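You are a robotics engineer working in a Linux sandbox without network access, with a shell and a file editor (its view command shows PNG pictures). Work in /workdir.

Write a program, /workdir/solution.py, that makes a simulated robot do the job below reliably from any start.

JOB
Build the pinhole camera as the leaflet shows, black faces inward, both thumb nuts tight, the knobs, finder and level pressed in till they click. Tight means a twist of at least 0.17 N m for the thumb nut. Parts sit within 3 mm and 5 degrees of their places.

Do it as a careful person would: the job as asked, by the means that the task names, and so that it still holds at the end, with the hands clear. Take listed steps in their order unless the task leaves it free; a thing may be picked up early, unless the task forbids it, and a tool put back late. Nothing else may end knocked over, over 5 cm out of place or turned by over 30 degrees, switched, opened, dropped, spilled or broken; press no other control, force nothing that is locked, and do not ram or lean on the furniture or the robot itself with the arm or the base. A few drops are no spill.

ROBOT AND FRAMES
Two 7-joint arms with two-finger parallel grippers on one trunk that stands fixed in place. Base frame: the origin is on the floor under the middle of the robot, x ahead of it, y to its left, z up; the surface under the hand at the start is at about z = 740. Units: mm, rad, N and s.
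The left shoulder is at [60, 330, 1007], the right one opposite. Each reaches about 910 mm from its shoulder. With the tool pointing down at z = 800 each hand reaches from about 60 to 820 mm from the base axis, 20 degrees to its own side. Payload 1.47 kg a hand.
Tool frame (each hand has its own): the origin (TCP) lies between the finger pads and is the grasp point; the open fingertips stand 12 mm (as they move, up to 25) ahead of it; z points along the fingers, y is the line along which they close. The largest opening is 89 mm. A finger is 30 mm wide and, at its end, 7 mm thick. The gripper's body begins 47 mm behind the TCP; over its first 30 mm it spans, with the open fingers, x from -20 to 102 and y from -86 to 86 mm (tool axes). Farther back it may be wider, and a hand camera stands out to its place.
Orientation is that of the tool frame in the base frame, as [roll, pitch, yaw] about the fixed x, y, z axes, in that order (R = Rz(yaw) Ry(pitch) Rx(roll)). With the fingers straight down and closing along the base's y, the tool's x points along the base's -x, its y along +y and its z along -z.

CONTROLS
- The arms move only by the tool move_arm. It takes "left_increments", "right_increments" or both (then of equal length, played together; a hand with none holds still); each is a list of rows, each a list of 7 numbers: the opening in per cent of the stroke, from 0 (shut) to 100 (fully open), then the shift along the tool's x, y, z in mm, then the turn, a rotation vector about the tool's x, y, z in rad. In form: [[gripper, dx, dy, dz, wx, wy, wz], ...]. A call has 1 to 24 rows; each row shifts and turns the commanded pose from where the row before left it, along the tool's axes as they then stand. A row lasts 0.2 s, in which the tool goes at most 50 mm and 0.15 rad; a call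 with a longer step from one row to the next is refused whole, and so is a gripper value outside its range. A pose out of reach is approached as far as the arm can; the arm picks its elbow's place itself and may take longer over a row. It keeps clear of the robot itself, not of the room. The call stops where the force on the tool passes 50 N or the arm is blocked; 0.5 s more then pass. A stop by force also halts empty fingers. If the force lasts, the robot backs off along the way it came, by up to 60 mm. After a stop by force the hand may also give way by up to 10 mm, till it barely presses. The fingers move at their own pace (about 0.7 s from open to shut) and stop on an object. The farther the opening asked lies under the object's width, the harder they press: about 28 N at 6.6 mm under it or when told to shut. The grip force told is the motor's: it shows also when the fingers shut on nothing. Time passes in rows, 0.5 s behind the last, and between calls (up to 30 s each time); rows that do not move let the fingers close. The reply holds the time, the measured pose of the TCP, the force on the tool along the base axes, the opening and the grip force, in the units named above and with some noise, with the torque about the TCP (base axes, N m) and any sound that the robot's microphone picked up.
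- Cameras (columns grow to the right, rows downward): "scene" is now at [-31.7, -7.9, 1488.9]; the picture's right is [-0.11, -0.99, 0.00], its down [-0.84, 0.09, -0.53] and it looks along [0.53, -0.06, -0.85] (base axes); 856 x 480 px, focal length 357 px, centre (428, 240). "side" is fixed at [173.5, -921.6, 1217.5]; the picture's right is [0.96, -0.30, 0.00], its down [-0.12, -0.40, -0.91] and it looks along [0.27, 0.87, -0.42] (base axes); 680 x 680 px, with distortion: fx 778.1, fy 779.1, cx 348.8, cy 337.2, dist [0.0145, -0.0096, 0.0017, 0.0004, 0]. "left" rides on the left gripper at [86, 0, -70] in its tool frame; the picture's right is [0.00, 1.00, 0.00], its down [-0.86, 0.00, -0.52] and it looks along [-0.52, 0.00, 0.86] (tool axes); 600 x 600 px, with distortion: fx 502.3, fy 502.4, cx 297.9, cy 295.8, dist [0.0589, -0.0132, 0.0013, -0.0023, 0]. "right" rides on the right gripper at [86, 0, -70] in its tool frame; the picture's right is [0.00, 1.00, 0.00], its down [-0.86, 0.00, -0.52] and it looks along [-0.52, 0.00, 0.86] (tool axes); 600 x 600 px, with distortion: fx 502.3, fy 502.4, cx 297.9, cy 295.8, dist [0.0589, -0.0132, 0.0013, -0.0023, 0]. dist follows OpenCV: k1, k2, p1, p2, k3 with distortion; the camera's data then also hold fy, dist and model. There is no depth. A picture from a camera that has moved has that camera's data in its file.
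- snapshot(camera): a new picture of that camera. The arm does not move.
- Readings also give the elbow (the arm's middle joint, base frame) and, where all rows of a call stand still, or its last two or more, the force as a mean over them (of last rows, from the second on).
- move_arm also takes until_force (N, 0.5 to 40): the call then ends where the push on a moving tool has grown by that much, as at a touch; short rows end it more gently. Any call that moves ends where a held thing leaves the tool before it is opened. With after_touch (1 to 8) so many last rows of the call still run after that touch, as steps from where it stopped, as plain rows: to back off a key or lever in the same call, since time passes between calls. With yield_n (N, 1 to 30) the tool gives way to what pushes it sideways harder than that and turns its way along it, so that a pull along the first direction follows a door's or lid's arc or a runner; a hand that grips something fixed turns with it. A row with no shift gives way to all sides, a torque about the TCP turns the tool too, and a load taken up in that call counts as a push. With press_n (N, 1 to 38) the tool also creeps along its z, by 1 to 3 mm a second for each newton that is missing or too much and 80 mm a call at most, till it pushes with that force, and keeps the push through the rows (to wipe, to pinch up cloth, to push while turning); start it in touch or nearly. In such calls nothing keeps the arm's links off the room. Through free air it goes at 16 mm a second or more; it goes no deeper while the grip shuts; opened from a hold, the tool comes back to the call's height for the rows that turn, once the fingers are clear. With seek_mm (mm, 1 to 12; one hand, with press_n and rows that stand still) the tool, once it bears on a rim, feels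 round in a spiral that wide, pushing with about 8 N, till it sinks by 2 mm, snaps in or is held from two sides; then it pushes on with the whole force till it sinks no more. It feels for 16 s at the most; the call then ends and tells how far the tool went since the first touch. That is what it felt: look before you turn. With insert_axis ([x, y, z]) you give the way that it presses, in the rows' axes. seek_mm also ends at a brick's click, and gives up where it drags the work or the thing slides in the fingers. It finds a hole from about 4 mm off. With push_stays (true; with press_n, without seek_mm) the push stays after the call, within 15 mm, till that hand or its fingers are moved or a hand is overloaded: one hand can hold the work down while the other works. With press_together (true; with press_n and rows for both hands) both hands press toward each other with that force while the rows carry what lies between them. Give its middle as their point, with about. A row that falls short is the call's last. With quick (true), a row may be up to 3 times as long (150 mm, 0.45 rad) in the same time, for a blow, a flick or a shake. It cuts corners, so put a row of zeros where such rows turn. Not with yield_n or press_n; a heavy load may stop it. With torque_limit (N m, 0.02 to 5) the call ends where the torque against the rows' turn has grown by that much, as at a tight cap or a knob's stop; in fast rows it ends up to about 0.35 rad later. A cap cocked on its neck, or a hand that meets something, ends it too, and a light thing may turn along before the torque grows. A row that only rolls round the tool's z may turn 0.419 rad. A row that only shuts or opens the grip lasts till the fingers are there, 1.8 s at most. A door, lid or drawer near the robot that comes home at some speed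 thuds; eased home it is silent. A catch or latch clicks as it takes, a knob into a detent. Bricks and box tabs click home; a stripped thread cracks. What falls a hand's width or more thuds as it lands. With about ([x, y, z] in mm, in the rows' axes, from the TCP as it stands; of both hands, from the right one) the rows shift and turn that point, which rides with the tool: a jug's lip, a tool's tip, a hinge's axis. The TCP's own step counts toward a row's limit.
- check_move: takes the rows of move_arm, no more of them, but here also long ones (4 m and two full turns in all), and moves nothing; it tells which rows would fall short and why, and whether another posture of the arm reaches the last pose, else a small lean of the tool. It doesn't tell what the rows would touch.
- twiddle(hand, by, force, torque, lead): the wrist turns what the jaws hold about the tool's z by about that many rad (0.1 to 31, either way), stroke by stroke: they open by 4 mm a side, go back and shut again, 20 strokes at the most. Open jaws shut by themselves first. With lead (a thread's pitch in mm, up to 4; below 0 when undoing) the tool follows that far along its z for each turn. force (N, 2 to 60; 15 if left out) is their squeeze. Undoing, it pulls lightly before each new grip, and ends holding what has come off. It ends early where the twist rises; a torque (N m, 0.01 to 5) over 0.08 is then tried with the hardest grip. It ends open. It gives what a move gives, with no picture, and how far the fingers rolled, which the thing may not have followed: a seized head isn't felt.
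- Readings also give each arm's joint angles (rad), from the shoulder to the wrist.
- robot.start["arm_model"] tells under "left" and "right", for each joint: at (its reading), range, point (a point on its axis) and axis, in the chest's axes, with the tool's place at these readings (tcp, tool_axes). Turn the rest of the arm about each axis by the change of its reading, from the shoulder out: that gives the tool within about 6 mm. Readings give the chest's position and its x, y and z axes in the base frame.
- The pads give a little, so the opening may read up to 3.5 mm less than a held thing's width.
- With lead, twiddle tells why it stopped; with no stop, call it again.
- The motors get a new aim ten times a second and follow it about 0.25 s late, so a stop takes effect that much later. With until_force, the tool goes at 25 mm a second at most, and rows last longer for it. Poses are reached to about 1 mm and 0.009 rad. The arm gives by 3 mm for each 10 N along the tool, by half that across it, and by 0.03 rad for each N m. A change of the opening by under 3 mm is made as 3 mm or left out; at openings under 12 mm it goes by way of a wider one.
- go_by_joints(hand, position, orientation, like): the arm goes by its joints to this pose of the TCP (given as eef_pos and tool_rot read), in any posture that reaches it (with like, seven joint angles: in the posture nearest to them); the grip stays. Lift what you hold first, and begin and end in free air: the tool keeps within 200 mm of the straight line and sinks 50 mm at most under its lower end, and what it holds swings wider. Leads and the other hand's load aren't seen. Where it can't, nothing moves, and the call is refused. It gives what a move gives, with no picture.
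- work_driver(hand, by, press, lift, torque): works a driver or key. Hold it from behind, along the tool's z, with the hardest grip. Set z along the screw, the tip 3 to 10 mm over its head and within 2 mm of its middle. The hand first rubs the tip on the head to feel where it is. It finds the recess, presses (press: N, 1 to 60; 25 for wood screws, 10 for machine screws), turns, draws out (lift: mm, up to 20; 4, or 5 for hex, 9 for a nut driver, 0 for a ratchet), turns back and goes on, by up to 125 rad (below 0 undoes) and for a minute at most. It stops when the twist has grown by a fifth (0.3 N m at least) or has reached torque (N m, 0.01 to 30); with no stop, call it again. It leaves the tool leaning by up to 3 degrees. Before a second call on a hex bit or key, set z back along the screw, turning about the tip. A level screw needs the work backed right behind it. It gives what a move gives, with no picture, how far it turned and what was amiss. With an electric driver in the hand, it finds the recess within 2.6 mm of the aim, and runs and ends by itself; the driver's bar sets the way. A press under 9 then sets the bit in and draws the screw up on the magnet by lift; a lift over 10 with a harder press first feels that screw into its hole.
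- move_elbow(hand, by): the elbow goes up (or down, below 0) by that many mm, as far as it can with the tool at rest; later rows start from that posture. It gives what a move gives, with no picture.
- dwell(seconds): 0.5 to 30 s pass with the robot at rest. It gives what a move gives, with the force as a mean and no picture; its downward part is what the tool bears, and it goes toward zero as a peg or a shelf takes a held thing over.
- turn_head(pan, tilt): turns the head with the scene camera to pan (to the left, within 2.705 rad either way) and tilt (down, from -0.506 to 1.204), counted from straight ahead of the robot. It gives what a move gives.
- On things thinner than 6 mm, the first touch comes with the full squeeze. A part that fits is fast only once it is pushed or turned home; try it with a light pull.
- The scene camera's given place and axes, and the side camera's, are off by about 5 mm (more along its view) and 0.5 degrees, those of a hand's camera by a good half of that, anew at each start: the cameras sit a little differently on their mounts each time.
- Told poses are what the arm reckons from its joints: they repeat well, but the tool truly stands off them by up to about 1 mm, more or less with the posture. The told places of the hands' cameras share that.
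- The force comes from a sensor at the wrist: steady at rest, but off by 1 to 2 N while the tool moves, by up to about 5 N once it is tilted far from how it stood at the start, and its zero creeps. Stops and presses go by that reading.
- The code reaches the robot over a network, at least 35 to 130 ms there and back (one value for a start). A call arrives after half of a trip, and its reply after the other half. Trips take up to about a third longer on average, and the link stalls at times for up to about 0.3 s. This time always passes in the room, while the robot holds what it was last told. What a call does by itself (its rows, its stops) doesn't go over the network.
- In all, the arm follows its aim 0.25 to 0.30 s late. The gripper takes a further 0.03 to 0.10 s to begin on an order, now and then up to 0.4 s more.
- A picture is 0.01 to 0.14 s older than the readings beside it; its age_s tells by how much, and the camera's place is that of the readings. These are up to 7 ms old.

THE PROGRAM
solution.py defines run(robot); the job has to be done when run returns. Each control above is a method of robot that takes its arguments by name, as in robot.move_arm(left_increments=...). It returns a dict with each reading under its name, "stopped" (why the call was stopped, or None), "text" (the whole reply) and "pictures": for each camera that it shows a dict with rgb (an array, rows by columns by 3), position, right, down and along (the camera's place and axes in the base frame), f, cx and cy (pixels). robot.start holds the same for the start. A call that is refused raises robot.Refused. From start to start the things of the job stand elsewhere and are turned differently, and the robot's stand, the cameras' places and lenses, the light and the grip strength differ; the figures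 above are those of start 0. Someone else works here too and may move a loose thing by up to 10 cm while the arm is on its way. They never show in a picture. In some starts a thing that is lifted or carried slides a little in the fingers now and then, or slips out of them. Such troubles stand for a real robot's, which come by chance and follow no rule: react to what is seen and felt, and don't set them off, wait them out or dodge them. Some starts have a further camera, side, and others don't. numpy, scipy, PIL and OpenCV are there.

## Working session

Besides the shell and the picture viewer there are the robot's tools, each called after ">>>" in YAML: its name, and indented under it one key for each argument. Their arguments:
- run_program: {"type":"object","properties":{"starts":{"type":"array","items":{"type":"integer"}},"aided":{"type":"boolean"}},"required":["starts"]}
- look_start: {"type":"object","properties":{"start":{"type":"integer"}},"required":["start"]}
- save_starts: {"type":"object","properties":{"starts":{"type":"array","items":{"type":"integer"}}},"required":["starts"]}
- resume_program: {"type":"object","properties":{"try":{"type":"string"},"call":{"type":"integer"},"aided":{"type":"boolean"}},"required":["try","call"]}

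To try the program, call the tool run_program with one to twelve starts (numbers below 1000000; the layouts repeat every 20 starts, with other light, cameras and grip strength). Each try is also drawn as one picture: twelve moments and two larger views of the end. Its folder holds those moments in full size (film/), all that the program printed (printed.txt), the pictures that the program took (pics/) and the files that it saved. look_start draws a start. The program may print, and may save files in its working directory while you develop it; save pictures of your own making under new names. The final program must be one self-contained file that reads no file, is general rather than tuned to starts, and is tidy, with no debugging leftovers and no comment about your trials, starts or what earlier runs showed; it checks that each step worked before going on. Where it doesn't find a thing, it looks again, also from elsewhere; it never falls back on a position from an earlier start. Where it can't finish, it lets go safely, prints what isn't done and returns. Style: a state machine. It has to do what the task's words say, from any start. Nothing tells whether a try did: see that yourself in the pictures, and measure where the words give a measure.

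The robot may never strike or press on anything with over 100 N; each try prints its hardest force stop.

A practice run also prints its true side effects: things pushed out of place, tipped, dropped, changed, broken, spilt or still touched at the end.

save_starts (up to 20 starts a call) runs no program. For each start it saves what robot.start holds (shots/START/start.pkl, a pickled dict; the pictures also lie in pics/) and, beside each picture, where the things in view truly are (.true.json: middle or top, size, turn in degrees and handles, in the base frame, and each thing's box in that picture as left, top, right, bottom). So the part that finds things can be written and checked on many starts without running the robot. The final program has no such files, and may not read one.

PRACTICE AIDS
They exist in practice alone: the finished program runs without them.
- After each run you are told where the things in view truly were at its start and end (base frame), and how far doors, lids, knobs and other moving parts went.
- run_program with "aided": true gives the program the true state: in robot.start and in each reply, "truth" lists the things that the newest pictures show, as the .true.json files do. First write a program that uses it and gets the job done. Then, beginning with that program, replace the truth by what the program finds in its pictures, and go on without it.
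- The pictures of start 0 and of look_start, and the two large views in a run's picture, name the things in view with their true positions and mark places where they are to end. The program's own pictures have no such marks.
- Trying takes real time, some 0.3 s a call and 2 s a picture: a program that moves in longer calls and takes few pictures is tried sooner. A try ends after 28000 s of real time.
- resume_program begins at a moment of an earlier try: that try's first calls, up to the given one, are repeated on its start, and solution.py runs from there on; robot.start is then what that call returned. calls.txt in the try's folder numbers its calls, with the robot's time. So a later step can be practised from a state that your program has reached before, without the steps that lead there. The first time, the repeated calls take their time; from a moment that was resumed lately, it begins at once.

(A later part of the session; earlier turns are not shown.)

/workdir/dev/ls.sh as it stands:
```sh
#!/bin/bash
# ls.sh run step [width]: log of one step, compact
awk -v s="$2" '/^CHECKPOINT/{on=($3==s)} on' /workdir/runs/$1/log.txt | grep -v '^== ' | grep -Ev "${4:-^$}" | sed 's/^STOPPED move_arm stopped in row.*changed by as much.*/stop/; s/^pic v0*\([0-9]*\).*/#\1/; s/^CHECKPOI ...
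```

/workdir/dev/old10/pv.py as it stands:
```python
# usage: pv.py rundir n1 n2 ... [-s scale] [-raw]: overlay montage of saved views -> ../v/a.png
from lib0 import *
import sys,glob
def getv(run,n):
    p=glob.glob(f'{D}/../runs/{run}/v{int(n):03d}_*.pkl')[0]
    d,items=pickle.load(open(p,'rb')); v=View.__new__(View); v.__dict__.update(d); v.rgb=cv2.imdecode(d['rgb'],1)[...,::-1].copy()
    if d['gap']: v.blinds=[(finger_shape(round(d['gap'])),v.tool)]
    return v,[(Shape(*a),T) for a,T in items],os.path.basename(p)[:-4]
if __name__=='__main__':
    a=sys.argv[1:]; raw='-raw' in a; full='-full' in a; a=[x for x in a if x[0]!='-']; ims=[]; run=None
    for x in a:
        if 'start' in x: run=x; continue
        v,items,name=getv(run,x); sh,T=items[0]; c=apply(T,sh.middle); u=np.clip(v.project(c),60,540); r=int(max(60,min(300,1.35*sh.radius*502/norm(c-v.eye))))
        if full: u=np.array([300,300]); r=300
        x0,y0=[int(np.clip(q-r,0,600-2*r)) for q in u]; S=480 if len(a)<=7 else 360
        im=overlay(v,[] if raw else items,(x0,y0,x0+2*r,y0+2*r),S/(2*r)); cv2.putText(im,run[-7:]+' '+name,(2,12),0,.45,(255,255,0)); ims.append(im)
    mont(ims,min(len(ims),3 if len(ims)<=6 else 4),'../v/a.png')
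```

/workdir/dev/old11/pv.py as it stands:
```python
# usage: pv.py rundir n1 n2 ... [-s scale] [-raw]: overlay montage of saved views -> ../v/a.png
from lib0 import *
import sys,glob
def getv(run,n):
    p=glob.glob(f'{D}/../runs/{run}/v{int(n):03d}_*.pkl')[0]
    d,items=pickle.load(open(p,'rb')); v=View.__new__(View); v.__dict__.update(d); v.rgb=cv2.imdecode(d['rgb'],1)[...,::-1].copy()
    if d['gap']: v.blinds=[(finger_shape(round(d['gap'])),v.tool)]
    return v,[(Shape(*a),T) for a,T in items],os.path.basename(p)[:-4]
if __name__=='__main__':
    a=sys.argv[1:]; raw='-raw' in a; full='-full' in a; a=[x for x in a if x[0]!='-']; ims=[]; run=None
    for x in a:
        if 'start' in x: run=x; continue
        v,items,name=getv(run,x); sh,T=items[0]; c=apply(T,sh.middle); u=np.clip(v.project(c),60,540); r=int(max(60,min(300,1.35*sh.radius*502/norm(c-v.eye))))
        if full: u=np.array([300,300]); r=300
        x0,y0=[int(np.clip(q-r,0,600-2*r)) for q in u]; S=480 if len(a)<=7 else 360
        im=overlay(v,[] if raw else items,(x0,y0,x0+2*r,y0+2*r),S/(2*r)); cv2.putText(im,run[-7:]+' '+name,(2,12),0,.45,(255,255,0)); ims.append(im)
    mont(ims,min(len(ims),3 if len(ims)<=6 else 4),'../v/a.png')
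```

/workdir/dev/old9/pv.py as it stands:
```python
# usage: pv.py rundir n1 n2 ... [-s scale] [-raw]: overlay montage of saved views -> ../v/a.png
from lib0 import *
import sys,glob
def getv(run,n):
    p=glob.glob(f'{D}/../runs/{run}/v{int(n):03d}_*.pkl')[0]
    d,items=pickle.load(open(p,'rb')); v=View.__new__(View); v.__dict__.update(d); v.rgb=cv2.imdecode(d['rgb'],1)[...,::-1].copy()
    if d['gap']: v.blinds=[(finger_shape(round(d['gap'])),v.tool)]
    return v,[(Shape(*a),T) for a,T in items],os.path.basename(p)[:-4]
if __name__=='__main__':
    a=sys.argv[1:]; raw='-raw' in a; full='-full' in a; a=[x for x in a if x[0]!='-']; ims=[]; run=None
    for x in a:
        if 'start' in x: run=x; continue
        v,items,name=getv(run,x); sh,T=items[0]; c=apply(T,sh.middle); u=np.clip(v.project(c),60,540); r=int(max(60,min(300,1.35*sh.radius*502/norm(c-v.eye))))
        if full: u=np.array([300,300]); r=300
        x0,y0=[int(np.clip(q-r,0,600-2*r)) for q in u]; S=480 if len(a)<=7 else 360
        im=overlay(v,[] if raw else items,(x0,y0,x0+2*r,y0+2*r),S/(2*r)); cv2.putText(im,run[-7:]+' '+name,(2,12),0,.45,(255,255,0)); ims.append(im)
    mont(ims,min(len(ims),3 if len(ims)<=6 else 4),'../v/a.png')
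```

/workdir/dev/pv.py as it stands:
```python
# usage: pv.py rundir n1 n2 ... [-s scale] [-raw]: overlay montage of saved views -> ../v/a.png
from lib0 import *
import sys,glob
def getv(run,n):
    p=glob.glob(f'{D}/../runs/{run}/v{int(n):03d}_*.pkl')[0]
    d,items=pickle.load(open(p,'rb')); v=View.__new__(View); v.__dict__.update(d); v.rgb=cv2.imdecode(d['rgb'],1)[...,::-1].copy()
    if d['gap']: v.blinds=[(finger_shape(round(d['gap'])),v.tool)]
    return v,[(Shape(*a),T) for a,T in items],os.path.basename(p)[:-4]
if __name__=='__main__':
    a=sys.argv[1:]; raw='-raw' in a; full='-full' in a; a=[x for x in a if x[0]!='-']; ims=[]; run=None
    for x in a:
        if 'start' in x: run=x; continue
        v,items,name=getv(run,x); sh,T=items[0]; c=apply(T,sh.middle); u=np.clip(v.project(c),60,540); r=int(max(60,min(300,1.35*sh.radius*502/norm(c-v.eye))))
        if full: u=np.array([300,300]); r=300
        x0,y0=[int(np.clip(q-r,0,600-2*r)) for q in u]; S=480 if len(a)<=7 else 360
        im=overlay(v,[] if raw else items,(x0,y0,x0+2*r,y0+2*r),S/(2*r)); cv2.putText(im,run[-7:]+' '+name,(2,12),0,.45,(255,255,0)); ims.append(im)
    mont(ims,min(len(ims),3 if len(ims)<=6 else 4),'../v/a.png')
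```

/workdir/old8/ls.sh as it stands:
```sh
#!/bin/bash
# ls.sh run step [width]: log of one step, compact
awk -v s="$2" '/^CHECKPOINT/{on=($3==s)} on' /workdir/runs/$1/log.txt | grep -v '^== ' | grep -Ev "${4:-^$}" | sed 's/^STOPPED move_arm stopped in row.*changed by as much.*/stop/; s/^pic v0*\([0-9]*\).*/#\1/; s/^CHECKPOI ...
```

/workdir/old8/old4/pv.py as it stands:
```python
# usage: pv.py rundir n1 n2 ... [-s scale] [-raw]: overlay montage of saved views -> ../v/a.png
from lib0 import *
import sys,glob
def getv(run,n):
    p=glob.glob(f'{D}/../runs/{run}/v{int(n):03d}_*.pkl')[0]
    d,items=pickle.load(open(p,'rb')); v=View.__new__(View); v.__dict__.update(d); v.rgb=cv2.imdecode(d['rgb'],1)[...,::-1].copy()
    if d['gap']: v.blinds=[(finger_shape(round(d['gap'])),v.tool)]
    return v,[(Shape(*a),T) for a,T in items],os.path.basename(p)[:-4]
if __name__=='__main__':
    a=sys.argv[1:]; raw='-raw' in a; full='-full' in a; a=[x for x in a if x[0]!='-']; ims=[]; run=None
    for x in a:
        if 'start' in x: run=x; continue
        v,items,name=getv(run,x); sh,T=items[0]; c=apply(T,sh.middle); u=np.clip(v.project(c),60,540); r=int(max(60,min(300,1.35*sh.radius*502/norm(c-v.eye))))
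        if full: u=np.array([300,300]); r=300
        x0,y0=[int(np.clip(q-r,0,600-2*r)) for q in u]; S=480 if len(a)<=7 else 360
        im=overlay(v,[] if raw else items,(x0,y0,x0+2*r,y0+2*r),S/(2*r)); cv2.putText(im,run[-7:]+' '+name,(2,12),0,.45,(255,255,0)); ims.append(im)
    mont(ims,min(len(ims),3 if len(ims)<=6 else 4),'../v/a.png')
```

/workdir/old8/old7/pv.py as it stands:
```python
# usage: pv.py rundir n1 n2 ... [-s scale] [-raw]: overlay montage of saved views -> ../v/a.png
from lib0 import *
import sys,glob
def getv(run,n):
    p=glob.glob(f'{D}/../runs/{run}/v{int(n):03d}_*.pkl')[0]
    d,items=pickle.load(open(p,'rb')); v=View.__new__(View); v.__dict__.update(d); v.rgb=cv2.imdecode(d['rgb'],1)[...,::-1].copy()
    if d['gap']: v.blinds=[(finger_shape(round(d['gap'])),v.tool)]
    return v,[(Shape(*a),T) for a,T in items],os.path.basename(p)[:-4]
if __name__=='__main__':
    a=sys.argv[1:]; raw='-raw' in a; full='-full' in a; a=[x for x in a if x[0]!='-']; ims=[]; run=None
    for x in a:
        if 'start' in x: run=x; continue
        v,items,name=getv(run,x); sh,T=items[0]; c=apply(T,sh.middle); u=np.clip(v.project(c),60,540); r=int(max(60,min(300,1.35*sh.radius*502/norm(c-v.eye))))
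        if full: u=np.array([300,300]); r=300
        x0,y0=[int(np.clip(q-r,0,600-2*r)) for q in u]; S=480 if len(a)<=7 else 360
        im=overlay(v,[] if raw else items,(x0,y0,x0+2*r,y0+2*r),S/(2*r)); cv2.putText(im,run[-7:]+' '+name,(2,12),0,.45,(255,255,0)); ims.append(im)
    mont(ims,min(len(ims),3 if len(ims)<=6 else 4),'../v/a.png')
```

>>> run_program:
  starts: [123,124,125,126,127,128,129,130]

```text
start 123: the program ran to its end; ended at 1921 s after 1110 calls; force stops 0; side effects: none; picture: runs/041_start123/film.png
truly, at the start (base frame, mm): camera base middle [493.0, -31.0, 790.0], turned -133.0 degrees; end block middle [740.0, 126.0, 775.0], turned -1.0 degrees; light baffle middle [480.0, 385.0, 778.0], turned 0.0 degrees; film roller middle [480.0, -310.0, 790.0], turned -90.0 degrees; end block middle [335.0, -179.0, 775.0], turned -2.0 degrees; light baffle middle [480.0, 305.0, 778.0], turned 0.0 degrees; film roller middle [480.0, -370.0, 790.0], turned -90.0 degrees; film roll middle [677.0, 47.0, 772.0], turned 128.0 degrees; empty spool middle [480.0, 195.0, 794.0], turned -90.0 degrees; front panel middle [622.0, 471.0, 775.0], turned 19.0 degrees; window panel middle [635.0, 340.0, 779.0], turned -90.0 degrees; pinhole plate middle [559.0, 195.0, 778.0], turned -90.0 degrees; sliding shutter middle [634.0, 195.0, 792.0], turned -90.0 degrees; top plate middle [622.0, -275.0, 772.0], turned -90.0 degrees; thumb nut middle [597.0, 102.0, 747.0], turned -139.0 degrees; thumb nut middle [404.0, -191.0, 747.0], turned 102.0 degrees
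truly, at the end (base frame, mm): camera base middle [495.0, -25.0, 790.0], turned -137.0 degrees; end block middle [553.0, 29.0, 789.0], turned 44.0 degrees; light baffle middle [467.0, -42.0, 788.0], turned -136.0 degrees; film roller middle [528.0, -15.0, 786.0], turned 20.0 degrees; end block middle [437.0, -80.0, 789.0], turned -135.0 degrees; light baffle middle [513.0, 1.0, 788.0], turned 43.0 degrees; film roller middle [483.0, -58.0, 786.0], turned -61.0 degrees; film roll middle [533.0, 11.0, 787.0], turned 141.0 degrees; empty spool middle [456.0, -61.0, 786.0], turned -136.0 degrees; front panel middle [477.0, -8.0, 789.0], turned -137.0 degrees; window panel middle [512.0, -43.0, 789.0], turned 43.0 degrees; pinhole plate middle [480.0, -12.0, 788.0], turned -137.0 degrees; sliding shutter middle [474.0, -5.0, 802.0], turned -136.0 degrees; top plate middle [495.0, -26.0, 828.0], turned -137.0 degrees; thumb nut middle [553.0, 30.0, 839.0], turned -60.0 degrees; thumb nut middle [436.0, -80.0, 839.0], turned -139.0 degrees
carry: dropped on purpose
grip: the part has slipped out of the fingers
carry: the part has slipped out of the fingers
carry: dropped on purpose
tighten: the thumb nut isn't tight yet
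grip: the grip missed
carry: dropped on purpose
approach: the level doesn't lie as it did
approach: the level doesn't lie as it did
approach: the level doesn't lie as it did
The camera is built.

start 124: the program ran to its end; ended at 2037 s after 1134 calls; force stops 1, the hardest at 50 N; side effects: none; picture: runs/041_start124/film.png
truly, at the start (base frame, mm): camera base middle [526.0, -84.0, 790.0], turned 1.0 degrees; end block middle [705.0, -301.0, 775.0], turned -114.0 degrees; light baffle middle [430.0, 335.0, 778.0], turned 0.0 degrees; film roller middle [430.0, -360.0, 790.0], turned -90.0 degrees; end block middle [288.0, -37.0, 775.0], turned -173.0 degrees; light baffle middle [430.0, 255.0, 778.0], turned 0.0 degrees; film roller middle [430.0, -420.0, 790.0], turned -90.0 degrees; film roll middle [327.0, 126.0, 772.0], turned -88.0 degrees; empty spool middle [430.0, 145.0, 794.0], turned -90.0 degrees; front panel middle [676.0, 169.0, 749.0], turned -89.0 degrees; window panel middle [585.0, 290.0, 779.0], turned -90.0 degrees; pinhole plate middle [509.0, 145.0, 778.0], turned -90.0 degrees; sliding shutter middle [584.0, 145.0, 792.0], turned -90.0 degrees; top plate middle [572.0, -325.0, 772.0], turned -90.0 degrees; thumb nut middle [373.0, -83.0, 747.0], turned 119.0 degrees; thumb nut middle [390.0, -296.0, 751.0], turned -75.0 degrees
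truly, at the end (base frame, mm): camera base middle [526.0, -87.0, 790.0], turned 0.0 degrees; end block middle [606.0, -88.0, 789.0], turned 0.0 degrees; light baffle middle [557.0, -94.0, 788.0], turned 0.0 degrees; film roller middle [495.0, -71.0, 786.0], turned -115.0 degrees; end block middle [446.0, -87.0, 789.0], turned 179.0 degrees; light baffle middle [495.0, -93.0, 788.0], turned -1.0 degrees; film roller middle [557.0, -71.0, 786.0], turned -72.0 degrees; film roll middle [473.0, -87.0, 786.0], turned 156.0 degrees; empty spool middle [579.0, -87.0, 786.0], turned -109.0 degrees; front panel middle [525.0, -112.0, 789.0], turned 0.0 degrees; window panel middle [526.0, -63.0, 789.0], turned 180.0 degrees; pinhole plate middle [525.0, -107.0, 788.0], turned 180.0 degrees; sliding shutter middle [524.0, -117.0, 802.0], turned 180.0 degrees; top plate middle [526.0, -87.0, 828.0], turned 0.0 degrees; thumb nut middle [446.0, -87.0, 839.0], turned -151.0 degrees; thumb nut middle [606.0, -87.0, 839.0], turned 63.0 degrees
carry: dropped on purpose
approach: the front panel isn't seen before the fingers
carry: dropped on purpose
grip: the grip missed
make_plan: no way to take the pinhole plate
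carry: dropped on purpose
carry: the camera isn't made out
The camera is built.

start 125: the program ran to its end; ended at 1921 s after 1137 calls; force stops 0; side effects: none; picture: runs/041_start125/film.png
truly, at the start (base frame, mm): camera base middle [426.0, 107.0, 790.0], turned -100.0 degrees; end block middle [597.0, 249.0, 775.0], turned 34.0 degrees; light baffle middle [292.0, 460.0, 778.0], turned 7.0 degrees; film roller middle [455.0, -175.0, 790.0], turned -89.0 degrees; end block middle [534.0, 120.0, 775.0], turned -97.0 degrees; light baffle middle [301.0, 381.0, 778.0], turned 7.0 degrees; film roller middle [457.0, -235.0, 790.0], turned -89.0 degrees; film roll middle [612.0, 73.0, 772.0], turned 8.0 degrees; empty spool middle [314.0, 272.0, 794.0], turned -83.0 degrees; front panel middle [377.0, 425.0, 779.0], turned -83.0 degrees; window panel middle [451.0, 434.0, 779.0], turned -83.0 degrees; pinhole plate middle [393.0, 281.0, 778.0], turned -83.0 degrees; sliding shutter middle [467.0, 290.0, 792.0], turned -83.0 degrees; top plate middle [597.0, -136.0, 772.0], turned -89.0 degrees; thumb nut middle [297.0, -149.0, 747.0], turned -148.0 degrees; thumb nut middle [319.0, -319.0, 747.0], turned 85.0 degrees
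truly, at the end (base frame, mm): camera base middle [423.0, 101.0, 790.0], turned -100.0 degrees; end block middle [408.0, 23.0, 789.0], turned -100.0 degrees; light baffle middle [422.0, 133.0, 788.0], turned 80.0 degrees; film roller middle [444.0, 129.0, 786.0], turned -54.0 degrees; end block middle [437.0, 180.0, 789.0], turned 79.0 degrees; light baffle middle [411.0, 72.0, 788.0], turned 81.0 degrees; film roller middle [433.0, 68.0, 786.0], turned -55.0 degrees; film roll middle [432.0, 153.0, 786.0], turned -60.0 degrees; empty spool middle [413.0, 49.0, 787.0], turned 14.0 degrees; front panel middle [398.0, 105.0, 789.0], turned -100.0 degrees; window panel middle [447.0, 97.0, 789.0], turned 80.0 degrees; pinhole plate middle [402.0, 105.0, 788.0], turned -100.0 degrees; sliding shutter middle [467.0, 290.0, 792.0], turned -83.0 degrees; top plate middle [423.0, 102.0, 828.0], turned -100.0 degrees; thumb nut middle [437.0, 180.0, 839.0], turned -83.0 degrees; thumb nut middle [409.0, 22.0, 839.0], turned -73.0 degrees
carry: dropped on purpose
unjam: the baffle sticks 14.2 mm over its seat
carry: the part has slipped out of the fingers
carry: dropped on purpose
carry: dropped on purpose
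search: no finder is found
search: no finder is found
search: no finder is found
search: no finder is found
search: no finder is found
search: no finder is found
search: no finder is found
search: no finder is found
Not done: finder, shutter

start 126: the program ran to its end; ended at 718 s after 371 calls; force stops 0; side effects: none; picture: runs/041_start126/film.png
truly, at the start (base frame, mm): camera base middle [272.0, -122.0, 790.0], turned 80.0 degrees; end block middle [398.0, -72.0, 775.0], turned 63.0 degrees; light baffle middle [279.0, 323.0, 778.0], turned 12.0 degrees; film roller middle [378.0, -322.0, 790.0], turned -89.0 degrees; end block middle [585.0, 35.0, 775.0], turned -112.0 degrees; light baffle middle [295.0, 244.0, 778.0], turned 12.0 degrees; film roller middle [379.0, -382.0, 790.0], turned -89.0 degrees; film roll middle [272.0, -252.0, 772.0], turned -81.0 degrees; empty spool middle [317.0, 136.0, 794.0], turned -78.0 degrees; front panel middle [356.0, 513.0, 749.0], turned -18.0 degrees; window panel middle [440.0, 310.0, 779.0], turned -78.0 degrees; pinhole plate middle [395.0, 152.0, 778.0], turned -78.0 degrees; sliding shutter middle [468.0, 167.0, 792.0], turned -78.0 degrees; top plate middle [520.0, -285.0, 772.0], turned -89.0 degrees; thumb nut middle [583.0, -249.0, 747.0], turned 170.0 degrees; thumb nut middle [299.0, -341.0, 747.0], turned -57.0 degrees
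truly, at the end (base frame, mm): camera base middle [272.0, -122.0, 790.0], turned 80.0 degrees; end block middle [398.0, -72.0, 775.0], turned 63.0 degrees; light baffle middle [279.0, 323.0, 778.0], turned 12.0 degrees; film roller middle [378.0, -322.0, 790.0], turned -89.0 degrees; end block middle [585.0, 35.0, 775.0], turned -112.0 degrees; light baffle middle [295.0, 244.0, 778.0], turned 12.0 degrees; film roller middle [379.0, -382.0, 790.0], turned -89.0 degrees; film roll middle [272.0, -252.0, 772.0], turned -81.0 degrees; empty spool middle [317.0, 136.0, 794.0], turned -78.0 degrees; front panel middle [356.0, 513.0, 749.0], turned -18.0 degrees; window panel middle [440.0, 310.0, 779.0], turned -78.0 degrees; pinhole plate middle [395.0, 152.0, 778.0], turned -78.0 degrees; sliding shutter middle [468.0, 167.0, 792.0], turned -78.0 degrees; top plate middle [520.0, -285.0, 772.0], turned -89.0 degrees; thumb nut middle [583.0, -249.0, 747.0], turned 170.0 degrees; thumb nut middle [299.0, -341.0, 747.0], turned -57.0 degrees
approach: the roller isn't seen before the fingers
inspect: the roller isn't where it was seen
inspect: the roller isn't where it was seen
approach: the roller doesn't lie as it did
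inspect: the roller isn't where it was seen
inspect: the roller isn't where it was seen
inspect: the roller isn't where it was seen
inspect: the roller isn't where it was seen
inspect: the roller isn't where it was seen
Not done: roller, roller, baffle, baffle, film roll, spool, end block, end block, front panel, window panel, pinhole plate, top plate, thumb nut, thumb nut, knob, knob, level, finder, shutter

start 127: the program ran to its end; ended at 1148 s after 764 calls; force stops 0; side effects: pc nut1 on the floor; picture: runs/041_start127/film.png
truly, at the start (base frame, mm): camera base middle [450.0, 171.0, 790.0], turned 2.0 degrees; end block middle [440.0, 14.0, 775.0], turned 150.0 degrees; light baffle middle [397.0, 501.0, 778.0], turned 4.0 degrees; film roller middle [430.0, -210.0, 790.0], turned -90.0 degrees; end block middle [340.0, -167.0, 775.0], turned 106.0 degrees; light baffle middle [403.0, 422.0, 778.0], turned 4.0 degrees; film roller middle [430.0, -270.0, 790.0], turned -90.0 degrees; film roll middle [639.0, 284.0, 772.0], turned 142.0 degrees; empty spool middle [411.0, 312.0, 794.0], turned -86.0 degrees; front panel middle [342.0, 338.0, 749.0], turned -84.0 degrees; window panel middle [555.0, 468.0, 779.0], turned -86.0 degrees; pinhole plate middle [490.0, 318.0, 778.0], turned -86.0 degrees; sliding shutter middle [564.0, 323.0, 792.0], turned -86.0 degrees; top plate middle [572.0, -175.0, 772.0], turned -90.0 degrees; thumb nut middle [674.0, 89.0, 747.0], turned 130.0 degrees; thumb nut middle [653.0, -8.0, 747.0], turned 81.0 degrees
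truly, at the end (base frame, mm): camera base middle [451.0, 176.0, 790.0], turned -4.0 degrees; end block middle [372.0, 181.0, 789.0], turned 176.0 degrees; light baffle middle [482.0, 168.0, 788.0], turned -4.0 degrees; film roller middle [422.0, 194.0, 786.0], turned -44.0 degrees; end block middle [532.0, 171.0, 789.0], turned -3.0 degrees; light baffle middle [420.0, 172.0, 788.0], turned -4.0 degrees; film roller middle [483.0, 190.0, 786.0], turned -38.0 degrees; film roll middle [398.0, 179.0, 786.0], turned -102.0 degrees; empty spool middle [505.0, 173.0, 786.0], turned -164.0 degrees; front panel middle [451.0, 151.0, 789.0], turned -4.0 degrees; window panel middle [453.0, 201.0, 789.0], turned 176.0 degrees; pinhole plate middle [452.0, 156.0, 788.0], turned 176.0 degrees; sliding shutter middle [564.0, 323.0, 792.0], turned -86.0 degrees; top plate middle [451.0, 176.0, 828.0], turned -4.0 degrees; thumb nut middle [372.0, 181.0, 839.0], turned -41.0 degrees; thumb nut middle [773.0, -1103.0, 13.0], turned 90.0 degrees
carry: dropped on purpose
carry: dropped on purpose
search: no thumb nut is found
search: no thumb nut is found
search: no thumb nut is found
search: no thumb nut is found
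search: no thumb nut is found
search: no thumb nut is found
search: no thumb nut is found
search: no thumb nut is found
Not done: thumb nut, knob, knob, level, finder, shutter, tightening a thumb nut

start 128: the program ran to its end; ended at 1498 s after 844 calls; force stops 0; side effects: none; picture: runs/041_start128/film.png
truly, at the start (base frame, mm): camera base middle [362.0, -24.0, 790.0], turned 0.0 degrees; end block middle [590.0, 74.0, 775.0], turned -21.0 degrees; light baffle middle [340.0, 449.0, 778.0], turned -19.0 degrees; film roller middle [380.0, -260.0, 790.0], turned -90.0 degrees; end block middle [401.0, 101.0, 775.0], turned 142.0 degrees; light baffle middle [314.0, 373.0, 778.0], turned -19.0 degrees; film roller middle [380.0, -320.0, 790.0], turned -90.0 degrees; film roll middle [527.0, -45.0, 772.0], turned 151.0 degrees; empty spool middle [279.0, 269.0, 794.0], turned -109.0 degrees; front panel middle [644.0, 417.0, 749.0], turned 115.0 degrees; window panel middle [472.0, 357.0, 779.0], turned -109.0 degrees; pinhole plate middle [354.0, 244.0, 778.0], turned -109.0 degrees; sliding shutter middle [424.0, 220.0, 792.0], turned -109.0 degrees; top plate middle [522.0, -225.0, 772.0], turned -90.0 degrees; thumb nut middle [514.0, 45.0, 747.0], turned 15.0 degrees; thumb nut middle [248.0, -166.0, 747.0], turned -150.0 degrees
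truly, at the end (base frame, mm): camera base middle [365.0, -24.0, 790.0], turned -1.0 degrees; end block middle [445.0, -26.0, 789.0], turned 0.0 degrees; light baffle middle [395.0, -31.0, 788.0], turned -2.0 degrees; film roller middle [334.0, -7.0, 786.0], turned -81.0 degrees; end block middle [284.0, -22.0, 789.0], turned 179.0 degrees; light baffle middle [334.0, -30.0, 788.0], turned 179.0 degrees; film roller middle [396.0, -8.0, 786.0], turned -61.0 degrees; film roll middle [312.0, -23.0, 786.0], turned 60.0 degrees; empty spool middle [418.0, -24.0, 786.0], turned -90.0 degrees; front panel middle [365.0, -49.0, 789.0], turned -1.0 degrees; window panel middle [365.0, 1.0, 789.0], turned 179.0 degrees; pinhole plate middle [364.0, -45.0, 788.0], turned 179.0 degrees; sliding shutter middle [364.0, -54.0, 802.0], turned -1.0 degrees; top plate middle [364.0, -24.0, 828.0], turned -1.0 degrees; thumb nut middle [445.0, -25.0, 839.0], turned 139.0 degrees; thumb nut middle [285.0, -22.0, 839.0], turned -2.0 degrees
carry: dropped on purpose
carry: dropped on purpose
carry: dropped on purpose
The camera is built.

start 129: the program ran to its end; ended at 1609 s after 941 calls; force stops 0; side effects: none; picture: runs/041_start129/film.png
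truly, at the start (base frame, mm): camera base middle [541.0, -52.0, 790.0], turned 81.0 degrees; end block middle [669.0, -234.0, 775.0], turned -142.0 degrees; light baffle middle [337.0, 308.0, 778.0], turned 6.0 degrees; film roller middle [430.0, -410.0, 790.0], turned -90.0 degrees; end block middle [399.0, -59.0, 775.0], turned 61.0 degrees; light baffle middle [346.0, 228.0, 778.0], turned 6.0 degrees; film roller middle [430.0, -470.0, 790.0], turned -90.0 degrees; film roll middle [684.0, -130.0, 772.0], turned -33.0 degrees; empty spool middle [358.0, 119.0, 794.0], turned -84.0 degrees; front panel middle [626.0, 216.0, 749.0], turned 75.0 degrees; window panel middle [496.0, 280.0, 779.0], turned -84.0 degrees; pinhole plate middle [437.0, 127.0, 778.0], turned -84.0 degrees; sliding shutter middle [511.0, 135.0, 792.0], turned -84.0 degrees; top plate middle [572.0, -375.0, 772.0], turned -90.0 degrees; thumb nut middle [414.0, -234.0, 747.0], turned 38.0 degrees; thumb nut middle [465.0, -345.0, 765.0], turned -105.0 degrees
truly, at the end (base frame, mm): camera base middle [540.0, -52.0, 790.0], turned 80.0 degrees; end block middle [554.0, 27.0, 789.0], turned 80.0 degrees; light baffle middle [552.0, -22.0, 788.0], turned -99.0 degrees; film roller middle [520.0, -79.0, 786.0], turned -97.0 degrees; end block middle [526.0, -130.0, 789.0], turned -101.0 degrees; light baffle middle [541.0, -83.0, 788.0], turned 81.0 degrees; film roller middle [530.0, -18.0, 786.0], turned -131.0 degrees; film roll middle [531.0, -104.0, 787.0], turned 87.0 degrees; empty spool middle [550.0, 1.0, 787.0], turned -80.0 degrees; front panel middle [564.0, -57.0, 789.0], turned 80.0 degrees; window panel middle [515.0, -47.0, 789.0], turned -100.0 degrees; pinhole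 plate middle [559.0, -56.0, 788.0], turned -100.0 degrees; sliding shutter middle [569.0, -57.0, 802.0], turned 80.0 degrees; top plate middle [540.0, -52.0, 828.0], turned 80.0 degrees; thumb nut middle [527.0, -130.0, 839.0], turned 86.0 degrees; thumb nut middle [554.0, 27.0, 839.0], turned 48.0 degrees
carry: dropped on purpose
carry: dropped on purpose
grip: the part has slipped out of the fingers
carry: dropped on purpose
The camera is built.

start 130: the program ran to its end; ended at 1980 s after 1182 calls; force stops 0; side effects: pc knob1 on the floor; picture: runs/041_start130/film.png
truly, at the start (base frame, mm): camera base middle [461.0, 34.0, 790.0], turned -75.0 degrees; end block middle [637.0, 39.0, 775.0], turned 178.0 degrees; light baffle middle [461.0, 456.0, 778.0], turned 4.0 degrees; film roller middle [487.0, -285.0, 790.0], turned -87.0 degrees; end block middle [638.0, 159.0, 775.0], turned 164.0 degrees; light baffle middle [466.0, 377.0, 778.0], turned 4.0 degrees; film roller middle [490.0, -345.0, 790.0], turned -87.0 degrees; film roll middle [356.0, 215.0, 772.0], turned -109.0 degrees; empty spool middle [473.0, 267.0, 794.0], turned -86.0 degrees; front panel middle [348.0, 321.0, 775.0], turned -119.0 degrees; window panel middle [619.0, 421.0, 779.0], turned -86.0 degrees; pinhole plate middle [552.0, 272.0, 778.0], turned -86.0 degrees; sliding shutter middle [626.0, 276.0, 792.0], turned -86.0 degrees; top plate middle [627.0, -243.0, 772.0], turned -87.0 degrees; thumb nut middle [294.0, -123.0, 747.0], turned 126.0 degrees; thumb nut middle [554.0, -198.0, 765.0], turned 4.0 degrees
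truly, at the end (base frame, mm): camera base middle [459.0, 29.0, 790.0], turned -78.0 degrees; end block middle [475.0, -50.0, 789.0], turned -78.0 degrees; light baffle middle [459.0, -3.0, 788.0], turned -78.0 degrees; film roller middle [468.0, 62.0, 786.0], turned 119.0 degrees; end block middle [443.0, 107.0, 789.0], turned 102.0 degrees; light baffle middle [447.0, 58.0, 788.0], turned 102.0 degrees; film roller middle [481.0, 2.0, 786.0], turned -9.0 degrees; film roll middle [449.0, 80.0, 787.0], turned -72.0 degrees; empty spool middle [470.0, -23.0, 786.0], turned -124.0 degrees; front panel middle [435.0, 23.0, 789.0], turned -78.0 degrees; window panel middle [483.0, 33.0, 789.0], turned 102.0 degrees; pinhole plate middle [439.0, 24.0, 788.0], turned -78.0 degrees; sliding shutter middle [626.0, 276.0, 792.0], turned -86.0 degrees; top plate middle [459.0, 29.0, 828.0], turned -78.0 degrees; thumb nut middle [443.0, 107.0, 839.0], turned -48.0 degrees; thumb nut middle [475.0, -49.0, 839.0], turned 119.0 degrees
carry: dropped on purpose
carry: the part has slipped out of the fingers
grip: the part has slipped out of the fingers
carry: dropped on purpose
hand_over: the part has slipped out of the fingers
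grip: the grip missed
grip: the grip missed
make_plan: no way to take the pinhole plate
carry: dropped on purpose
search: no knob is found
search: no knob is found
search: no knob is found
search: no knob is found
search: no knob is found
search: no knob is found
search: no knob is found
search: no knob is found
search: no knob is found
Not done: knob, level, finder, shutter
```

```bash
cd /workdir/dev; X='^(load|loose|base|lead|host|clash|pic v..._(sight|verify)|stop|STOPPED move_arm.*changed)'; ./ls.sh 041_start126 0 130 "$X" | cut -c1-5000; echo; ./ls.sh 041_start125 17 130 "$X" | cut -c1-2500; echo;  ./ls.sh 041_start130 14 130 "$X" | cut -c1-1200; echo; ./ls.sh 041_start127 13 130 "$X" | cut -c1-1000; grep -c Traceback ../runs/041*/log.txt
```

```text
CK step 0 roller call 46|plan roller  right 5.49 tip [-4.7 0.0 55.3] tilts 15.00 15.00 gap 26.50 early 0.00|approach roller NOT FOUND [4.1 1.6 -0.0] 0.01 zz 1.00 merit -0.88 -0.99 0.11 -1.00|#1|TROUBLE approach the roller isn't seen before the fingers |holder rack [6.8 -0.5 0.0] 0.26 0.96|inspect roller NOT FOUND [-0.5 -1.4 0.0] 0.04 zz 1.00 merit -0.64 -1.00 0.35 -0.98|#2|inspect roller NOT FOUND [-0.5 -1.4 0.0] 0.04 zz 1.00 merit -0.60 -0.93 0.33 -1.06|#3|TROUBLE inspect the roller isn't where it was seen |#4|#5|#6|#7|#8|#9|#10|seek roller [687.5 -167.1 745.3] -0.00 0.71 0.93 0.34|leaning 0.38 0.75 (40.05 3.11)|inspect roller moved [5.3 28.5 24.2] 178.31 zz 0.03 merit 0.92 0.71 0.75 0.51|#11|leaning 0.37 0.32 (7.40 0.22)|inspect roller NOT FOUND [-1.2 -4.8 0.0] 1.86 zz -0.00 merit 0.66 0.65 0.37 0.19|#12|holder rack [-0.3 -0.1 0.0] 0.03 0.97|inspect roller NOT FOUND [-0.8 1.0 0.0] 0.03 zz 1.00 merit -0.71 -1.00 0.29 -1.00|#13|inspect roller NOT FOUND [-2.7 1.1 -0.0] 0.01 zz 1.00 merit -0.65 -0.89 0.24 -1.10|#14|TROUBLE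 inspect the roller isn't where it was seen |#15|#16|#17|#18|#19|#20|#21|seek roller [376.6 -372.4 780.6] -0.26 0.71 0.84 0.51|seek roller [687.3 -167.5 745.3] 0.00 0.69 0.93 0.32|leaning 0.28 0.35 (18.06 0.09)|inspect roller NOT FOUND [-5.7 -2.9 -0.0] 0.70 zz -0.26 merit 0.76 0.96 0.28 0.40|#22|leaning 0.17 0.24 (25.59 0.81)|inspect roller NOT FOUND [-6.2 -2.9 -0.0] 0.13 zz -0.26 merit 0.50 0.85 0.17 0.45|#23|leaning 0.39 0.38 (54.33 0.68)|inspect roller NOT FOUND [-1.6 0.3 0.0] 1.47 zz -0.00 merit 0.51 0.91 0.39 0.92|#24|leaning 0.46 0.45 (5.04 2.21)|inspect roller moved [-1.7 0.3 0.0] 1.49 zz 0.00 merit 0.92 0.90 0.46 0.33|#25|leaning 0.50 0.65 (80.17 2.71)|inspect roller moved [10.4 -9.5 47.8] 155.31 zz -0.41 merit 1.29 0.87 0.65 -0.00|#26|leaning 0.46 0.53 (13.07 0.08)|inspect roller moved [-0.2 -0.4 0.0] 0.04 zz 0.00 merit 0.94 0.91 0.46 0.33|#27|plan roller STAGE left 19.68 tip [-2.0 -1.8 32.0] tilts 30.00 30.00 gap 80 early 1.00|approach roller moved [-0.6 7.9 0.0] 0.16 zz 0.00 merit 0.89 0.94 0.68 0.80|#28|TROUBLE approach the roller doesn't lie as it did |#29|#30|#31|#32|#33|#34|#35|seek roller [688.5 -188.6 772.0] 1.00 1.02 0.82 0.31|leaning 0.50 0.49 (43.76 2.67)|inspect roller moved [27.4 -3.4 -26.7] 90.11 zz -0.00 merit 1.43 0.93 0.50 -0.53|#36|leaning 0.53 0.51 (6.19 1.95)|inspect roller moved [14.4 15.6 -26.7] 100.60 zz -0.00 merit 1.43 0.90 0.53 -0.61|#37|leaning 0.64 0.40 (114.51 2.70)|inspect roller moved [3.7 -1.9 -0.0] 0.19 zz 0.00 merit 0.81 0.93 0.64 0.88|#38|leaning 0.46 0.41 (5.53 0.64)|inspect roller NOT FOUND [-0.4 0.0 -0.0] 0.05 zz 0.00 merit 0.76 0.89 0.46 0.58|#39|TROUBLE inspect the roller isn't where it was seen |#40|#41|#42|#43|#44|#45|#46|seek roller [371.8 -382.1 745.3] -0.00 0.71 0.87 0.29|leaning 0.24 0.35 (24.37 0.15)|inspect roller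 NOT FOUND [3.8 1.1 0.0] 1.38 zz -0.00 merit 0.66 0.94 0.24 0.46|#47|leaning 0.14 0.26 (33.82 2.10)|inspect roller NOT FOUND [3.9 1.1 0.0] 2.69 zz -0.00 merit 0.43 0.92 0.14 0.65|#48|seek roller [685.0 -162.9 745.3] -0.00 0.67 0.92 0.42|leaning 0.37 0.35 (95.67 2.97)|inspect roller NOT FOUND [0.4 -0.5 0.0] 0.01 zz -0.00 merit 0.51 0.93 0.37 0.92|#49|leaning 0.42 0.43 (71.59 3.14)|inspect roller NOT FOUND [0.0 0.3 0.1] 0.13 zz 0.00 merit 0.78 0.87 0.42 0.45|#50|leaning 0.55 0.65 (6.39 0.34)|inspect roller moved [-17.8 5.5 -0.0] 34.18 zz 0.00 merit 1.05 0.91 0.55 0.27|#51|leaning 0.41 0.44 (2.49 1.42)|inspect roller NOT FOUND [-18.0 7.5 0.0] 146.08 zz -0.00 merit 0.73 0.92 0.41 0.61|#52|TROUBLE inspect the roller isn't where it was seen |#53|#54|#55|#56|#57|#58|#59|seek roller [686.0 -168.2 745.3] -0.00 0.70 0.92 0.47|leaning 0.39 0.57 (65.26 3.11)|inspect roller NOT FOUND [-0.5 -0.4 0.0] 0.01 zz -0.00 merit 0.74 0.71 0.39 0.20|#60|leaning 0.36 0.65 (65.02 3.14)|inspect roller moved [-2.8 6.8 -1.7] 180.00 zz -0.00 merit 1.05 0.81 0.65 0.28|#61|leaning 0.30 0.34 (89.81 3.00)|inspect roller NOT FOUND [-0.0 0.7 -0.0] 0.09 zz -0.00 merit 0.75 0.93 0.30 0.38|#62|leaning 0.31 0.44 (5.76 0.02)|inspect roller NOT FOUND [1.1 5.7 1.4] 1.23 zz -0.00 merit 0.64 0.89 0.44 0.75|#63|TROUBLE inspect the roller isn't where it was seen |#64|#65|#66|#67|#68|#69|#70|seek roller [685.7 -167.6 745.3] -0.00 0.68 0.92 0.42|leaning 0.43 0.46 (35.59 0.67)|inspect roller NOT FOUND [4.5 -3.5 0.0] 1.19 zz -0.00 merit 0.78 0.78 0.43 0.32|#71|leaning 0.26 0.64 (56.13 3.13)|inspect roller moved [-3.5 15.0 -1.8] 179.96 zz -0.00 merit 0.93 0.79 0.64 0.43|#72|leaning 0.33 0.32 (17.87 0.01)|inspect roller NOT FOUND [-0.2 0.8 -0.0] 0.08 zz -0.00 merit 0.73 0.92 0.33 0.47|#73|leaning 0.37 0.41 (0.77 0.05)|inspect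 roller NOT FOUND [1.6 0.6 0.1] 0.40 zz -0.00 merit 0.54 0.86 0.37 0.74|#74|TROUBLE inspect the roller isn't where it was seen |#75|#76|#77|#78|#79|#80|#81|seek roller [685.8 -167.9 745.3] 0.00 0.67 0.92 0.41|leaning 0.38 0.46 (67.31 3.06)|inspect roller NOT FOUND [-0.4 -0.7 -0.0] 0.03 zz 0.00 merit 0.80 0.74 0.38 0.14|#82|leaning 0.31 0.65 (6.12 1.89)|inspe

CK step 17 finder call 902|told apart (-0.25 -6.88) -0.20 -135.33|inspect finder moved [-1.1 5.5 -4.8] 90.36 zz 0.00 merit 1.72 0.94 0.78 -0.92|#132|plan finder STAGE left 8.38 tip [0.0 2.6 9.9] tilts 14.90 15.00 gap 44 early 0.00|approach finder moved [-0.4 -0.5 0.0] 0.62 zz 0.00 merit 1.69 0.92 0.77 -0.49|#133|gap 28.10 28 [0.3 0.2 -1.1]|DEVDROP finder [323.6 34.4 870.2]|SOUND heard thud|TROUBLE carry dropped on purpose |#134|#135|#136|#137|#138|#139|#140|TROUBLE search no finder is found |#141|#142|#143|#144|#145|#146|#147|TROUBLE search no finder is found |#148|#149|#150|#151|#152|#153|#154|TROUBLE search no finder is found |#155|#156|#157|#158|#159|#160|#161|TROUBLE search no finder is found |#162|#163|#164|#165|#166|#167|#168|TROUBLE search no finder is found |#169|#170|#171|#172|#173|#174|#175|TROUBLE search no finder is found |#176|#177|#178|#179|#180|#181|#182|TROUBLE search no finder is found |#183|#184|#185|#186|#187|#188|#189|TROUBLE search no finder is found |

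CK step 14 knob call 773|held down right 34.38 [0.5 0.0 1.4] [-1.6 -4.0 8.1]|STOPPED twiddle the twist at the wrist rose to the torque asked for|TEXT {'right_still pressing with': 10, 'fingers rolled': 0.628, 'strokes': 2}|CK step 14 knob call 790|held down left 34.38 [-0.2 0.1 1.1] [-2.8 6.6 8.1]|STOPPED twiddle the twist at the wrist rose to the torque asked for|TEXT {'left_still pressing with': 10, 'fingers rolled': 0.628, 'strokes': 2}|CK step 14 knob call 806|leaning 0.51 0.51 (0.28 0.02)|told apart (15.41 0.00) -0.04 -250.93|inspect knob moved [-1.8 0.6 0.0] 2.51 zz -0.00 merit 1.44 0.94 0.51 -0.48|#129|leaning 0.59 0.60 (0.08 0.02)|inspect knob moved [-1.6 0.2 0.0] 1.66 zz -0.00 merit 1.53 0.94 0.59 -0.67|#130|plan knob  left 8.28 tip [-1.0 0.0 5.3] tilts 60.11 30.00 gap 40.40 early 4.00|approach knob moved [-0.1 -0.0 -0.0] 1.14 zz -0.00 merit 1.63 0.94 0.68 -0.73|#131|gap 23.70 24.40 [0.0 0.5 0.4]|DEVDROP knob [318.3 46.1 863.0]|SOUND heard thud|SOUND heard thud, thud|TROUBLE carry dropped on purpose |#132|seek knob [341.1 -84.3 755.4] -1.00 1.62 0.84 0.78|leaning 0.73 0.68 (4.67 0.19)|inspect knob moved [-1.9 0.3 -0.0] 1.15 zz -1.00 merit 1.18 0.46 0.73 -0.93|#133|leaning 

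CK step 13 thumb nut call 533|inspect thumb nut moved [0.6 0.5 -0.0] 26.96 zz 1.00 merit 1.63 0.80 0.84 -1.00|#81|plan thumb nut  left 2.53 tip [0.0 0.0 3.0] tilts 0.03 0.00 gap 41 early 0.00|approach thumb nut moved [-0.1 -0.0 -0.0] 1.82 zz 1.00 merit 1.56 0.79 0.78 -0.97|#82|gap 24.50 25 [-0.1 -0.2 -0.1]|DEVDROP thumb nut [622.8 38.3 874.5]|SOUND heard thud|TROUBLE carry dropped on purpose |SOUND heard thud, thud|#83|#84|#85|#86|#87|#88|#89|TROUBLE search no thumb nut is found |#90|#91|#92|#93|#94|#95|#96|TROUBLE search no thumb nut is found |#97|#98|#99|#100|#101|#102|#103|TROUBLE search no thumb nut is found |#104|#105|#106|#107|#108|#109|#110|TROUBLE search no thumb nut is found |#111|#112|#113|#114|#115|#116|#117|TROUBLE search no thumb nut is found |#118|#119|#120|#121|#122|#123|#124|TROUBLE search no thumb nut is found |#125|#126|#127|#128|#129|#130|#131|TROUBLE search no thumb nut is found |#132|#133|#134|#135|#136|#137|#138|TROUBLE search no thumb nut is found |
../runs/041_start123/log.txt:0
../runs/041_start124/log.txt:0
../runs/041_start125/log.txt:0
../runs/041_start126/log.txt:0
../runs/041_start127/log.txt:0
../runs/041_start128/log.txt:0
../runs/041_start129/log.txt:0
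../runs/041_start130/log.txt:0
```

```bash
cd /workdir/dev; export OMP_NUM_THREADS=1; sed -n '1,/CHECKPOINT/p' ../runs/041_start126/log.txt | cut -c1-140 | head -50; ls ../runs/041_start126/pics | head -12; python pv.py 041_start126 1 2 4 5 6 7 -full
```

```text
cwd /workdir/runs/041_start126
DROPS (3 8 12)
== survey call 0 t 0 real 0
seek leaflet [667.0 9.3 741.4] -1.47 1.47 0.84 0.62
seek tray [456.0 -287.1 780.9] 1.00 1.23 0.73 0.51
seek rack [375.1 246.9 789.9] 1.00 1.59 0.91 0.67
seek base [277.3 -122.7 790.2] 1.00 1.52 0.87 0.66
== set_up call 19 t 23 real 33
calibrate left 4 (0.78 0.75)
calibrate right 4 (0.78 0.73)
seek leaflet [669.0 6.8 741.1] -1.44 1.55 0.86 0.69
seek tray [374.9 230.6 781.1] 1.00 1.10 0.72 0.38
seek rack [372.7 245.1 808.0] 1.00 1.13 0.65 0.48
seek front panel [357.8 513.8 749.0] 0.00 1.49 0.81 0.68
seek end block [399.1 -72.0 775.0] 1.00 1.66 0.84 0.82
seek end block [585.4 35.8 775.0] 1.00 1.54 0.83 0.71
seek film roll [273.0 -251.7 772.5] 1.00 1.55 0.78 0.78
seek finder [493.3 -430.9 756.1] -1.00 0.77 0.43 0.45
seek level [584.4 -180.3 749.1] 1.00 1.17 0.64 0.56
seek thumb nut [300.2 -340.4 747.0] 1.00 1.52 0.72 0.80
seek thumb nut [584.1 -248.1 747.0] 1.00 1.44 0.65 0.79
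seek knob [546.6 -42.9 752.2] -0.00 1.51 0.85 0.67
seek knob [490.5 20.3 749.3] 0.50 1.17 0.72 0.46
== choose call 46 t 68 real 97
CHECKPOINT step 0 roller call 46
000_left.json
000_left.png
000_right.json
000_right.png
000_scene.json
000_scene.png
000_side.json
000_side.png
005_left.json
005_left.png
010_right.json
010_right.png
```

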